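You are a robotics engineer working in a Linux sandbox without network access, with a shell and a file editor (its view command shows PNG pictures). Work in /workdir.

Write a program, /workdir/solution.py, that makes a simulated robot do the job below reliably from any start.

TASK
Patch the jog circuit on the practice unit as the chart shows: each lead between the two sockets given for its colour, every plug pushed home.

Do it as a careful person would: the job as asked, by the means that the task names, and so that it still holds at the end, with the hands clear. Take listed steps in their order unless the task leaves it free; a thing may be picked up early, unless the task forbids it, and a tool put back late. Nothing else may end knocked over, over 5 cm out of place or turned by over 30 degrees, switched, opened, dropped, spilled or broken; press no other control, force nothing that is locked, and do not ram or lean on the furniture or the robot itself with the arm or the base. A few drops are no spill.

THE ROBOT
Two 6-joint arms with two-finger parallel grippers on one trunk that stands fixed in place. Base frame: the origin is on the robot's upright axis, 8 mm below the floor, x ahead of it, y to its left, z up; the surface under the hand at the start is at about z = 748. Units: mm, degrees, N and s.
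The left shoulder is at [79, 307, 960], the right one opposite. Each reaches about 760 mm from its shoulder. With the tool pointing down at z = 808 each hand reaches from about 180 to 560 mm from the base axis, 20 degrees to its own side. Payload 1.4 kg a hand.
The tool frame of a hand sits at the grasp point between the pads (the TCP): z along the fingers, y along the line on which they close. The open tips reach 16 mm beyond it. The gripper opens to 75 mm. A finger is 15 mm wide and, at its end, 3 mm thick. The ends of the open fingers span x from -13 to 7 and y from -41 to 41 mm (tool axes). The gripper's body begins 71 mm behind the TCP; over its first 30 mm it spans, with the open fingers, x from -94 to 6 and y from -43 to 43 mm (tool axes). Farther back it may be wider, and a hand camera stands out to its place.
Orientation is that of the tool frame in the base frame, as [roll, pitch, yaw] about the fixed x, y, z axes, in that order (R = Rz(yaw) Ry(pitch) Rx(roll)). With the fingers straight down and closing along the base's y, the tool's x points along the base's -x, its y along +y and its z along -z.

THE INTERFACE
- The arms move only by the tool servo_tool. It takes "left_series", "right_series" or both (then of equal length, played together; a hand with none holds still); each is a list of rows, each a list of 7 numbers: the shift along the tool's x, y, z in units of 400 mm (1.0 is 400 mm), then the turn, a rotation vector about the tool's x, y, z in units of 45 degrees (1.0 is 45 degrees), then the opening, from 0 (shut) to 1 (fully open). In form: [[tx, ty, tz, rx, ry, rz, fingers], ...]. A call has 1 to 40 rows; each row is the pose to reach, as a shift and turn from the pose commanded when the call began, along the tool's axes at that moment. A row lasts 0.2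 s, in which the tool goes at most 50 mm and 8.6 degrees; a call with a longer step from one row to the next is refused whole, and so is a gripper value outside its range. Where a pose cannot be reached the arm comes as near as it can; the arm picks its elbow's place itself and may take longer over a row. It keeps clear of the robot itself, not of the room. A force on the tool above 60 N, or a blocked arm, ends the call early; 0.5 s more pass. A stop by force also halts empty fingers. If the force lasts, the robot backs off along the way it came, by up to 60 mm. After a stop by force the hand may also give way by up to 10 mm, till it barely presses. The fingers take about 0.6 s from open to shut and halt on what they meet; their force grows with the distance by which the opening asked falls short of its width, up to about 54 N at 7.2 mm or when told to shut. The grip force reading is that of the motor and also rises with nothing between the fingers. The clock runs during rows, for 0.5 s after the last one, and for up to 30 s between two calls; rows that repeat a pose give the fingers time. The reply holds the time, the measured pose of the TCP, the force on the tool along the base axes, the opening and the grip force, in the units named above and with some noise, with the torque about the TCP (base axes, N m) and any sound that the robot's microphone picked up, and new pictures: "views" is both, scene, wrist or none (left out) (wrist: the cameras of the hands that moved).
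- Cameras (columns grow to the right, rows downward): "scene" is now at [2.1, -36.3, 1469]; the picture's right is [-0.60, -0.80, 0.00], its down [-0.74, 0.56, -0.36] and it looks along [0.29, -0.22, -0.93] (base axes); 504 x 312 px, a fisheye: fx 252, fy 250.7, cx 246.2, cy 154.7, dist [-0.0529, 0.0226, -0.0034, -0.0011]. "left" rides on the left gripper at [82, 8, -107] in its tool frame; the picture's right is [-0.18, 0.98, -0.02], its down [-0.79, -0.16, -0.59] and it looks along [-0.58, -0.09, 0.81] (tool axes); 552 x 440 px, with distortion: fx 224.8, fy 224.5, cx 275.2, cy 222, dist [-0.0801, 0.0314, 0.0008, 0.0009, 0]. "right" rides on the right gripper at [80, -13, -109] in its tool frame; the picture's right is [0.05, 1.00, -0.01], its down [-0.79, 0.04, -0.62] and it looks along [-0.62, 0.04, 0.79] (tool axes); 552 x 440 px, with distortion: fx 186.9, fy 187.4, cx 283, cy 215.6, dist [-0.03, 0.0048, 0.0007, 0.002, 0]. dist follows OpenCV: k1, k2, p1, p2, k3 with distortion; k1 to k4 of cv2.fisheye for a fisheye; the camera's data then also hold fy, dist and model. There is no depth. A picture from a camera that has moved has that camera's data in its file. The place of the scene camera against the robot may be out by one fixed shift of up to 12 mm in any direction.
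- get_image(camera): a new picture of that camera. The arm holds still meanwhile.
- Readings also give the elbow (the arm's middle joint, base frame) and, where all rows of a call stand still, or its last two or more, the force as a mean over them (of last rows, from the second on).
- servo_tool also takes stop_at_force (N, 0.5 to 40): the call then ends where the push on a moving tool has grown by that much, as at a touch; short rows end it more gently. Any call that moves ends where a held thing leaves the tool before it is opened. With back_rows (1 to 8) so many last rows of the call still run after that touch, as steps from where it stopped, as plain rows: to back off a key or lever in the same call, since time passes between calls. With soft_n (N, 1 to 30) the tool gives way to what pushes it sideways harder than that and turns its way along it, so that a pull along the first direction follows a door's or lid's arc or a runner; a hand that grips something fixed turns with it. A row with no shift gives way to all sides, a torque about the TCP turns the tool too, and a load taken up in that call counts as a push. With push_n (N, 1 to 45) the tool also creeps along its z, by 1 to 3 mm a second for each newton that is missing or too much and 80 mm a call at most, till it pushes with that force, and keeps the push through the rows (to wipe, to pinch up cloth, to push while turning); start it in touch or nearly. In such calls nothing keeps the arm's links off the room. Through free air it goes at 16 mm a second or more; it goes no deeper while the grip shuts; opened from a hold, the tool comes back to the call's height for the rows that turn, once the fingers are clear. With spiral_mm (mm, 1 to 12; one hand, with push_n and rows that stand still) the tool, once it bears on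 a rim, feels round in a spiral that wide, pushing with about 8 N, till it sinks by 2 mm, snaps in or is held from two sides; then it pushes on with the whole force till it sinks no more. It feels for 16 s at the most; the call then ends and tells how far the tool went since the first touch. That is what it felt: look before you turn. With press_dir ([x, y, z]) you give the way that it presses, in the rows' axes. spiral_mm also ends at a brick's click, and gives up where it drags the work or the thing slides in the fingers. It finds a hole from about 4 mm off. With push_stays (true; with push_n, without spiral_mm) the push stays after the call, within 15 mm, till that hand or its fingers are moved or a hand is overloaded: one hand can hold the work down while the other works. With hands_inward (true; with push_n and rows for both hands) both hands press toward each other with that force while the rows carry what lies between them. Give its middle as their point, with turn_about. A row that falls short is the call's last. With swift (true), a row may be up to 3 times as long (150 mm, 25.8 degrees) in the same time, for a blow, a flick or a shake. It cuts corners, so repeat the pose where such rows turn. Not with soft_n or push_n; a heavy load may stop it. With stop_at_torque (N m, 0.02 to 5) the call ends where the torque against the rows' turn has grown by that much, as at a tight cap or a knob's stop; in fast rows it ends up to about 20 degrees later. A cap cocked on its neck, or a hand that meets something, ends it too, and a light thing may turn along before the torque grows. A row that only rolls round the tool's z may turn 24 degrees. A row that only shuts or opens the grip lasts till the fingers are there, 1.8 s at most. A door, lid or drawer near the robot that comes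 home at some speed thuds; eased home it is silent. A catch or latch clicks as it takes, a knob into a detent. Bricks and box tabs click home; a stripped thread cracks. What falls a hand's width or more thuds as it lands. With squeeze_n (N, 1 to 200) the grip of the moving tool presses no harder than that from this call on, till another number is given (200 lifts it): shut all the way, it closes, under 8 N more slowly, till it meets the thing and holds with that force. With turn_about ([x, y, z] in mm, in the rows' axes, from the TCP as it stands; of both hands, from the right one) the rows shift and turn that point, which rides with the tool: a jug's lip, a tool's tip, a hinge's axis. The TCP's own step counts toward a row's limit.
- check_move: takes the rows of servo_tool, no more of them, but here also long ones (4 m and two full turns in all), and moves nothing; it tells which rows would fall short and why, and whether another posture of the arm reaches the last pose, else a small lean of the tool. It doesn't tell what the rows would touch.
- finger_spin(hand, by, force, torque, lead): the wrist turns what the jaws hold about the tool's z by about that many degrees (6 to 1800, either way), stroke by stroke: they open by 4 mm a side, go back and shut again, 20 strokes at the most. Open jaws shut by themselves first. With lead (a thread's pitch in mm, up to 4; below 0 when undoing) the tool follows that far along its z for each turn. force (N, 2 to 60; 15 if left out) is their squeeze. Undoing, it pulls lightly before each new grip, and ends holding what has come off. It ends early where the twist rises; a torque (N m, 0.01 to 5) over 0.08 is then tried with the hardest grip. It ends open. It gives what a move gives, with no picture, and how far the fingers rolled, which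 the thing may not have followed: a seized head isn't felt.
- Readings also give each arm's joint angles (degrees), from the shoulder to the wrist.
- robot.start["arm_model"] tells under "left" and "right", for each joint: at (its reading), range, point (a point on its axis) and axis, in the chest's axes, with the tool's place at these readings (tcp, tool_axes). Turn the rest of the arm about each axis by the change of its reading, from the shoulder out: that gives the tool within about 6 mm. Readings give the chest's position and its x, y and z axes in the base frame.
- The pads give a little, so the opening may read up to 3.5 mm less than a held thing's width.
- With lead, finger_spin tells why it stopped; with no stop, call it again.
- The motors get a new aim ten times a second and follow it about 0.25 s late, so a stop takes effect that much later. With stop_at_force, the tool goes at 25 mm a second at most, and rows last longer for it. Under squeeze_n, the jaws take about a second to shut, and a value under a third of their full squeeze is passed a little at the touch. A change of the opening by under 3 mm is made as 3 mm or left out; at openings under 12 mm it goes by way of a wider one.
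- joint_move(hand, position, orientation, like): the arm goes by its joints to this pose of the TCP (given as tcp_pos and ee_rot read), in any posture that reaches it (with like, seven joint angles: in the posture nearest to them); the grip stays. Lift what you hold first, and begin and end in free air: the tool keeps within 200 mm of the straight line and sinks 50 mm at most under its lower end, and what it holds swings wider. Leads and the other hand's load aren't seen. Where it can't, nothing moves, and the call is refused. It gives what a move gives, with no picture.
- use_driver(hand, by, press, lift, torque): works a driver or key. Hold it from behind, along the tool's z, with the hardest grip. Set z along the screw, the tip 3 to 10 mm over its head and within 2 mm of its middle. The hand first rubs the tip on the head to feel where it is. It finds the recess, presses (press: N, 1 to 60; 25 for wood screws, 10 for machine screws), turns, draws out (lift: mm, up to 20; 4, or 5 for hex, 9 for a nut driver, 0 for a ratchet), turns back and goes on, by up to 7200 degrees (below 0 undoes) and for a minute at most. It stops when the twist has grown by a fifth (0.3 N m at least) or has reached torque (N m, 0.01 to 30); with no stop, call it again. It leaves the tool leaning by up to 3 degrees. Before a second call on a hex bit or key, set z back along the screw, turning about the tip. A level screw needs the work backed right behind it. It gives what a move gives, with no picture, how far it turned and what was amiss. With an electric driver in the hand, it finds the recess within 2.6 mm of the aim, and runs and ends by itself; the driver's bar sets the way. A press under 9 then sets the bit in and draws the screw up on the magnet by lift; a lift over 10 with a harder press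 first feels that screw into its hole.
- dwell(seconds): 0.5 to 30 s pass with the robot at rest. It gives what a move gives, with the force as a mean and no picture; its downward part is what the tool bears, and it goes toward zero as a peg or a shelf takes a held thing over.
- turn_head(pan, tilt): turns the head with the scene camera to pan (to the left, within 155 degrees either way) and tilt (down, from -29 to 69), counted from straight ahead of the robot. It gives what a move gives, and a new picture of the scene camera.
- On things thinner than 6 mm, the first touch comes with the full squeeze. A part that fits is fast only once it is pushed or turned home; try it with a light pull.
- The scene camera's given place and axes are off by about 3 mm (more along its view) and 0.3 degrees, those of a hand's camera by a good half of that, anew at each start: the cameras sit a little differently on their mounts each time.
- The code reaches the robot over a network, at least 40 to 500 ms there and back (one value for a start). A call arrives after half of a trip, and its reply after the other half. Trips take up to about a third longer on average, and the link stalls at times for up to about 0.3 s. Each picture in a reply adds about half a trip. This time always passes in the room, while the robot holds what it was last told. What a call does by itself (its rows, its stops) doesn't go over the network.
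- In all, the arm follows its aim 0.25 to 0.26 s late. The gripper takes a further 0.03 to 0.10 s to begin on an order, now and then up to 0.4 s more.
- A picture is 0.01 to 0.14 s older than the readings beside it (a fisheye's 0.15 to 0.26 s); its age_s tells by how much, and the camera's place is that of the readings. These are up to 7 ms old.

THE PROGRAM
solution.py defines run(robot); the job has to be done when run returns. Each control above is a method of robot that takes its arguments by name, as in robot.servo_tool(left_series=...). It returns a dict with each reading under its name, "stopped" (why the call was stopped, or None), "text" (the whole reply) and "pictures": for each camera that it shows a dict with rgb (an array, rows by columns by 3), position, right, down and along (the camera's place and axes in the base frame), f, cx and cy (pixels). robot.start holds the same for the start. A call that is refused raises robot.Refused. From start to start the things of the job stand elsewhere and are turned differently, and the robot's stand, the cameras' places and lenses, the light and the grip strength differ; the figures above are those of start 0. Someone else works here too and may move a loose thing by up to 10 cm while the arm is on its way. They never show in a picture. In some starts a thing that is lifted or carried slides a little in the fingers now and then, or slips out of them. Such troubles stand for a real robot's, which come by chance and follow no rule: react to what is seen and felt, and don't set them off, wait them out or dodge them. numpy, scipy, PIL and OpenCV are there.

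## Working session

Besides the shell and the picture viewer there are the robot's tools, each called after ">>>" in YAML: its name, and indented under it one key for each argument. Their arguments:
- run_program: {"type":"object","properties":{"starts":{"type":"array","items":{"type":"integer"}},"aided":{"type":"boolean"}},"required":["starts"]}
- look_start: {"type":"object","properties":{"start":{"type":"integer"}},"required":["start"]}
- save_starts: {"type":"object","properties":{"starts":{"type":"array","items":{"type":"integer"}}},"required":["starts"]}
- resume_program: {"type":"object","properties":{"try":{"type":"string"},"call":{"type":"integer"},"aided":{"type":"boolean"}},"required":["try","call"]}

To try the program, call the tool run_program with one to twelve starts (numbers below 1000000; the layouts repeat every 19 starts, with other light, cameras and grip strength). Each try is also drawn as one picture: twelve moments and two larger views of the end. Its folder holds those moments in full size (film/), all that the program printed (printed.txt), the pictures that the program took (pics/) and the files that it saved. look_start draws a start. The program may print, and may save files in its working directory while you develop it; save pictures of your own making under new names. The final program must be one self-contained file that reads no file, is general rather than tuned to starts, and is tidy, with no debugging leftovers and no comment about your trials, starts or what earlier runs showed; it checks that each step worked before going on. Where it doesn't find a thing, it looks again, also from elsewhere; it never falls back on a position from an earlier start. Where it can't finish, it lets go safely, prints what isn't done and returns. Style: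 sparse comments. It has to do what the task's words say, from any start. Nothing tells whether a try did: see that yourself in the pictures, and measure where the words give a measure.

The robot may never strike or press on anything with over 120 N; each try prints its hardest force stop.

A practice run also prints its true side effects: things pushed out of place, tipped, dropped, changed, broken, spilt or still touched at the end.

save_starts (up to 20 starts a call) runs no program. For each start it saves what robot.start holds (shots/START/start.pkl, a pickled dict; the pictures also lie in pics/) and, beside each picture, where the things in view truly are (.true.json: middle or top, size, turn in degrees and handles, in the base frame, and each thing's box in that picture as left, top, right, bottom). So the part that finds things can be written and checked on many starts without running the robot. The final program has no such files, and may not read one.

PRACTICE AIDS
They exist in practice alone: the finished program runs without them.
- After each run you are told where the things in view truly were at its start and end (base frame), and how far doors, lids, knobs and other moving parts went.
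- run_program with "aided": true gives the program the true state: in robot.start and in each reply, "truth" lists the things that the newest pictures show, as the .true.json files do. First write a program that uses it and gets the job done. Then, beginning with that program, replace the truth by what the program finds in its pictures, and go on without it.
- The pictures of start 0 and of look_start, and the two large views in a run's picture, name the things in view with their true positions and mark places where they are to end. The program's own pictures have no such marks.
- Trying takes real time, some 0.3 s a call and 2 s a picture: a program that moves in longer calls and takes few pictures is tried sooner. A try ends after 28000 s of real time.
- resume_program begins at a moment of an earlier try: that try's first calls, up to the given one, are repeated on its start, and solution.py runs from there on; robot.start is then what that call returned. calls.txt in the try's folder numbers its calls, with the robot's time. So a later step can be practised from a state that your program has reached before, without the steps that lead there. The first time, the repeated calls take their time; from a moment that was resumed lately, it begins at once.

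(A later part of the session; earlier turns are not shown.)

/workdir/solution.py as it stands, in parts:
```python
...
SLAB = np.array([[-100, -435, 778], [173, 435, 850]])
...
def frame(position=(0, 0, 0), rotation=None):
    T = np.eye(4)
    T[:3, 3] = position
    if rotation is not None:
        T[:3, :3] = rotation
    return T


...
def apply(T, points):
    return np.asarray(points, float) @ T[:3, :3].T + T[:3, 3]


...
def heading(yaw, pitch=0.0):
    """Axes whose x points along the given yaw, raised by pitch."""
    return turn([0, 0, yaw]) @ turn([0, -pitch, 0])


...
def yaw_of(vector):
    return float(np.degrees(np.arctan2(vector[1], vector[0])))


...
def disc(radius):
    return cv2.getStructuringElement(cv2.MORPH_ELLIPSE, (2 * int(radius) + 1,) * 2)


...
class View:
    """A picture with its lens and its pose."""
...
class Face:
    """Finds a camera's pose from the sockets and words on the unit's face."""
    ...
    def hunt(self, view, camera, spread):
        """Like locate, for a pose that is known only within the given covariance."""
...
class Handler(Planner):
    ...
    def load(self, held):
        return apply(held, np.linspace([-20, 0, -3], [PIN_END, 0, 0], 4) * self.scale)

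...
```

View /workdir/v/m.png

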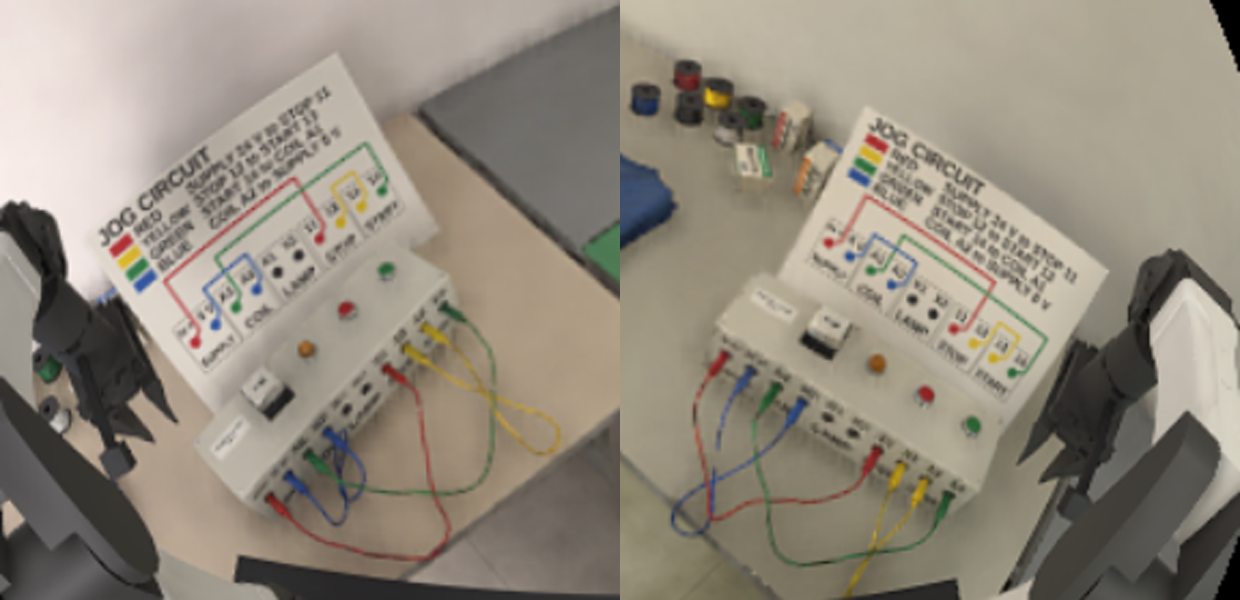

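```bash
cd /workdir && grep -B4 -A2 joint_move runs/04[45]*/calls.txt; d=$(dirname $(grep -l joint_move runs/04[45]*/calls.txt)); echo $d; python3 - "$d" <<'E'
import sys,glob,os,cv2,numpy as np
d=sys.argv[1]; L=[l.split() for l in open(d+'/calls.txt') if l[0].isdigit()]
n=next(int(l[0]) for l in L if l[3]=='joint_move')
fs=sorted(glob.glob(d+'/pics/*.png'),key=lambda f:int(os.path.basename(f).split('_')[0])); ids=[int(os.path.basename(f).split('_')[0]) for f in fs]
print(n,len(L),ids[-1],len(ids))
sel=[f for f,i in zip(fs,ids) if n-5<=i<=n+65]; sel=[sel[k] for k in np.unique(np.linspace(0,len(sel)-1,20).astype(int))]
ims=[]
for f in sel:
    im=cv2.resize(cv2.imread(f)[::-1,::-1].copy(),(330,263),interpolation=cv2.INTER_AREA); cv2.putText(im,os.path.basename(f)[:-4],(5,18),0,0.6,(255,0,255),2); ims.append(im)
while len(ims)%5: ims.append(0*ims[0])
cv2.imwrite('v/m.png',np.vstack([np.hstack(ims[k:k+5]) for k in range(0,len(ims),5)]))
E
```

```text
runs/044_start1004/calls.txt-336 874.1 s servo_tool
runs/044_start1004/calls.txt-337 875.3 s servo_tool
runs/044_start1004/calls.txt-338 876.5 s servo_tool
runs/044_start1004/calls.txt-339 880.4 s servo_tool
runs/044_start1004/calls.txt:340 881.2 s joint_move
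runs/044_start1004/calls.txt-341 884.0 s servo_tool
runs/044_start1004/calls.txt-342 889.1 s servo_tool
runs/044_start1004
340 623 682 349
```

View /workdir/v/m.png

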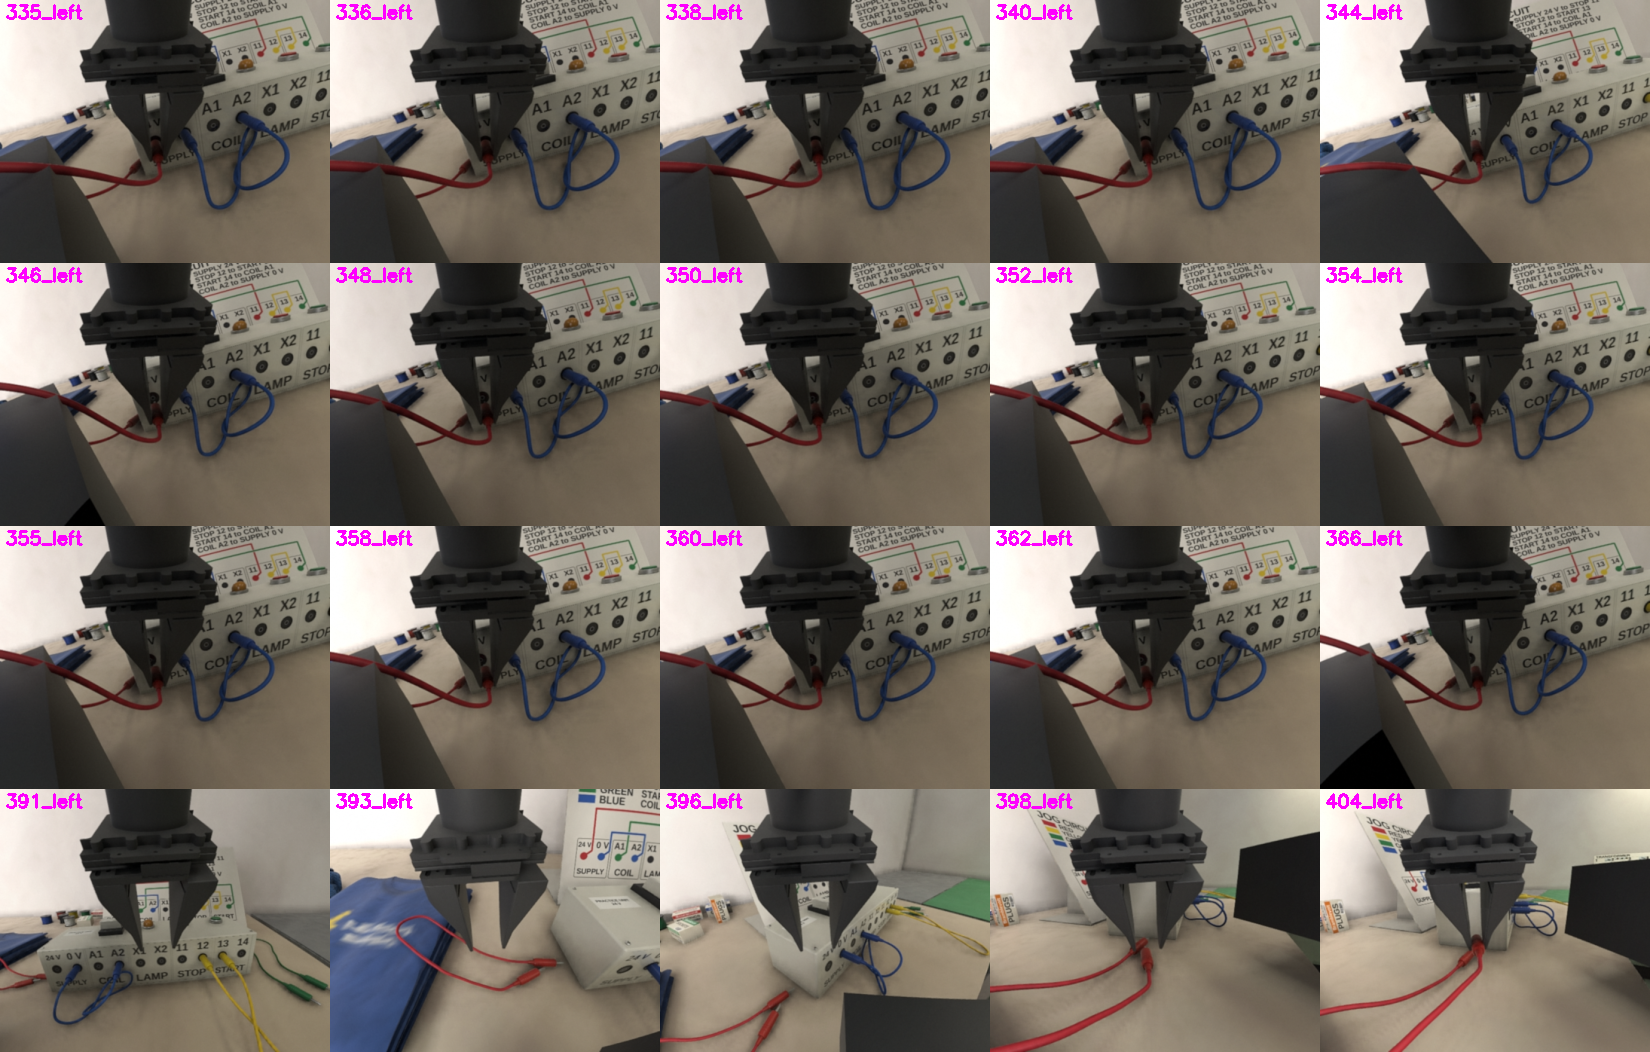

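```bash
cd /workdir && cat > slab.py <<'E'
import sys,glob,os,json,cv2,numpy as np
from solution import *
np.set_printoptions(precision=1,suppress=True,linewidth=200)
d=sys.argv[1]; a,b=map(int,sys.argv[2:4]); stepn=int(sys.argv[4])
P={0:(247,439),6:(431,321),8:(492,282),7:(461,301),9:(523,262),2:(308,399),3:(339,380),1:(278,419)}
k=np.array(list(P)); p=np.array(list(P.values()),float); v,m=np.polyfit(k-4.5,p,1); s=np.linalg.norm(v)/40
n=np.array([-v[1],v[0]])/np.linalg.norm(v)
unit=frame([*(m+n*(73.5-63)*s),796-54.5*s],heading(yaw_of(n)))
F=Face()
fs=sorted(glob.glob(d+'/pics/*_left.png'),key=lambda f:int(os.path.basename(f).split('_')[0]))
for f in [f for f in fs if a<=int(os.path.basename(f).split('_')[0])<=b][::stepn]:
    j=json.load(open(f[:-4]+'.json')); j['rgb']=cv2.imread(f)[...,::-1]; V=View(j)
    c=np.linalg.inv(unit)@V.pose; c[:3,3]/=s
    V.clear[(V.grey<45)&(cv2.blur(V.grey,(15,15))<45)]=0
    V.clear=cv2.erode(V.clear,disc(3))
    r=F.hunt(V,c,np.diag([100,100,100,12,12,12.]))
    gap=lambda q:np.linalg.norm(np.maximum(SLAB[0]-q,q-SLAB[1]).clip(0))
    if r is None: print(os.path.basename(f)[:3],V.pose[:3,3],'%.0f'%gap(V.pose[:3,3])); continue
    t=apply(unit,r[0][:3,3]*s)
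    print(os.path.basename(f)[:3],V.pose[:3,3],'%.0f'%gap(V.pose[:3,3]),'true',t,'%.0f'%gap(t))
E
python3 slab.py runs/044_start1004 270 368 3
```

```text
270 [ 74.2 637.7 860. ] 203
277 [ 73.4 640.2 841.1] 205
297 [168.9 312.3 868.9] 19 true [167.8 298.1 874.8] 25
300 [173.3 320.  870.7] 21 true [169.9 305.8 878.2] 28
304 [172.5 316.1 872.4] 22 true [171.8 302.8 878.3] 28
307 [175.3 318.8 869.1] 19 true [172.  304.3 876.1] 26
310 [174.5 320.1 869.5] 20 true [170.7 305.6 876.5] 27
314 [174.5 321.3 869.1] 19 true [170.5 304.8 876.3] 26
318 [161.4 302.9 889.8] 40 true [161.8 283.7 895. ] 45
322 [166.7 319.3 871. ] 21 true [167.  298.7 876.6] 27
325 [171.9 326.6 873.3] 23 true [170.9 305.9 879.8] 30
328 [174.3 328.7 872.7] 23 true [172.4 308.1 879.6] 30
331 [174.  328.1 872.2] 22 true [172.1 307.6 878.9] 29
335 [174.5 333.3 872. ] 22 true [173.4 311.3 879.3] 29
338 [177.1 332.7 871.7] 22 true [174.3 311.4 879.3] 29
343 [162.6 311.9 873.1] 23 true [161.5 302.  878.6] 29
346 [168.5 308.1 865.4] 15 true [167.  298.9 871.3] 21
349 [171.7 315.1 865.5] 16 true [168.2 305.1 872.5] 23
352 [171.8 314.1 865.8] 16 true [170.3 304.4 871.8] 22
355 [174.3 315.3 865.7] 16 true [170.5 304.9 872.8] 23
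359 [173.7 315.2 865.2] 15 true [169.8 305.1 872.5] 22
362 [174.8 315.6 865.6] 16 true [170.1 305.2 872.8] 23
```

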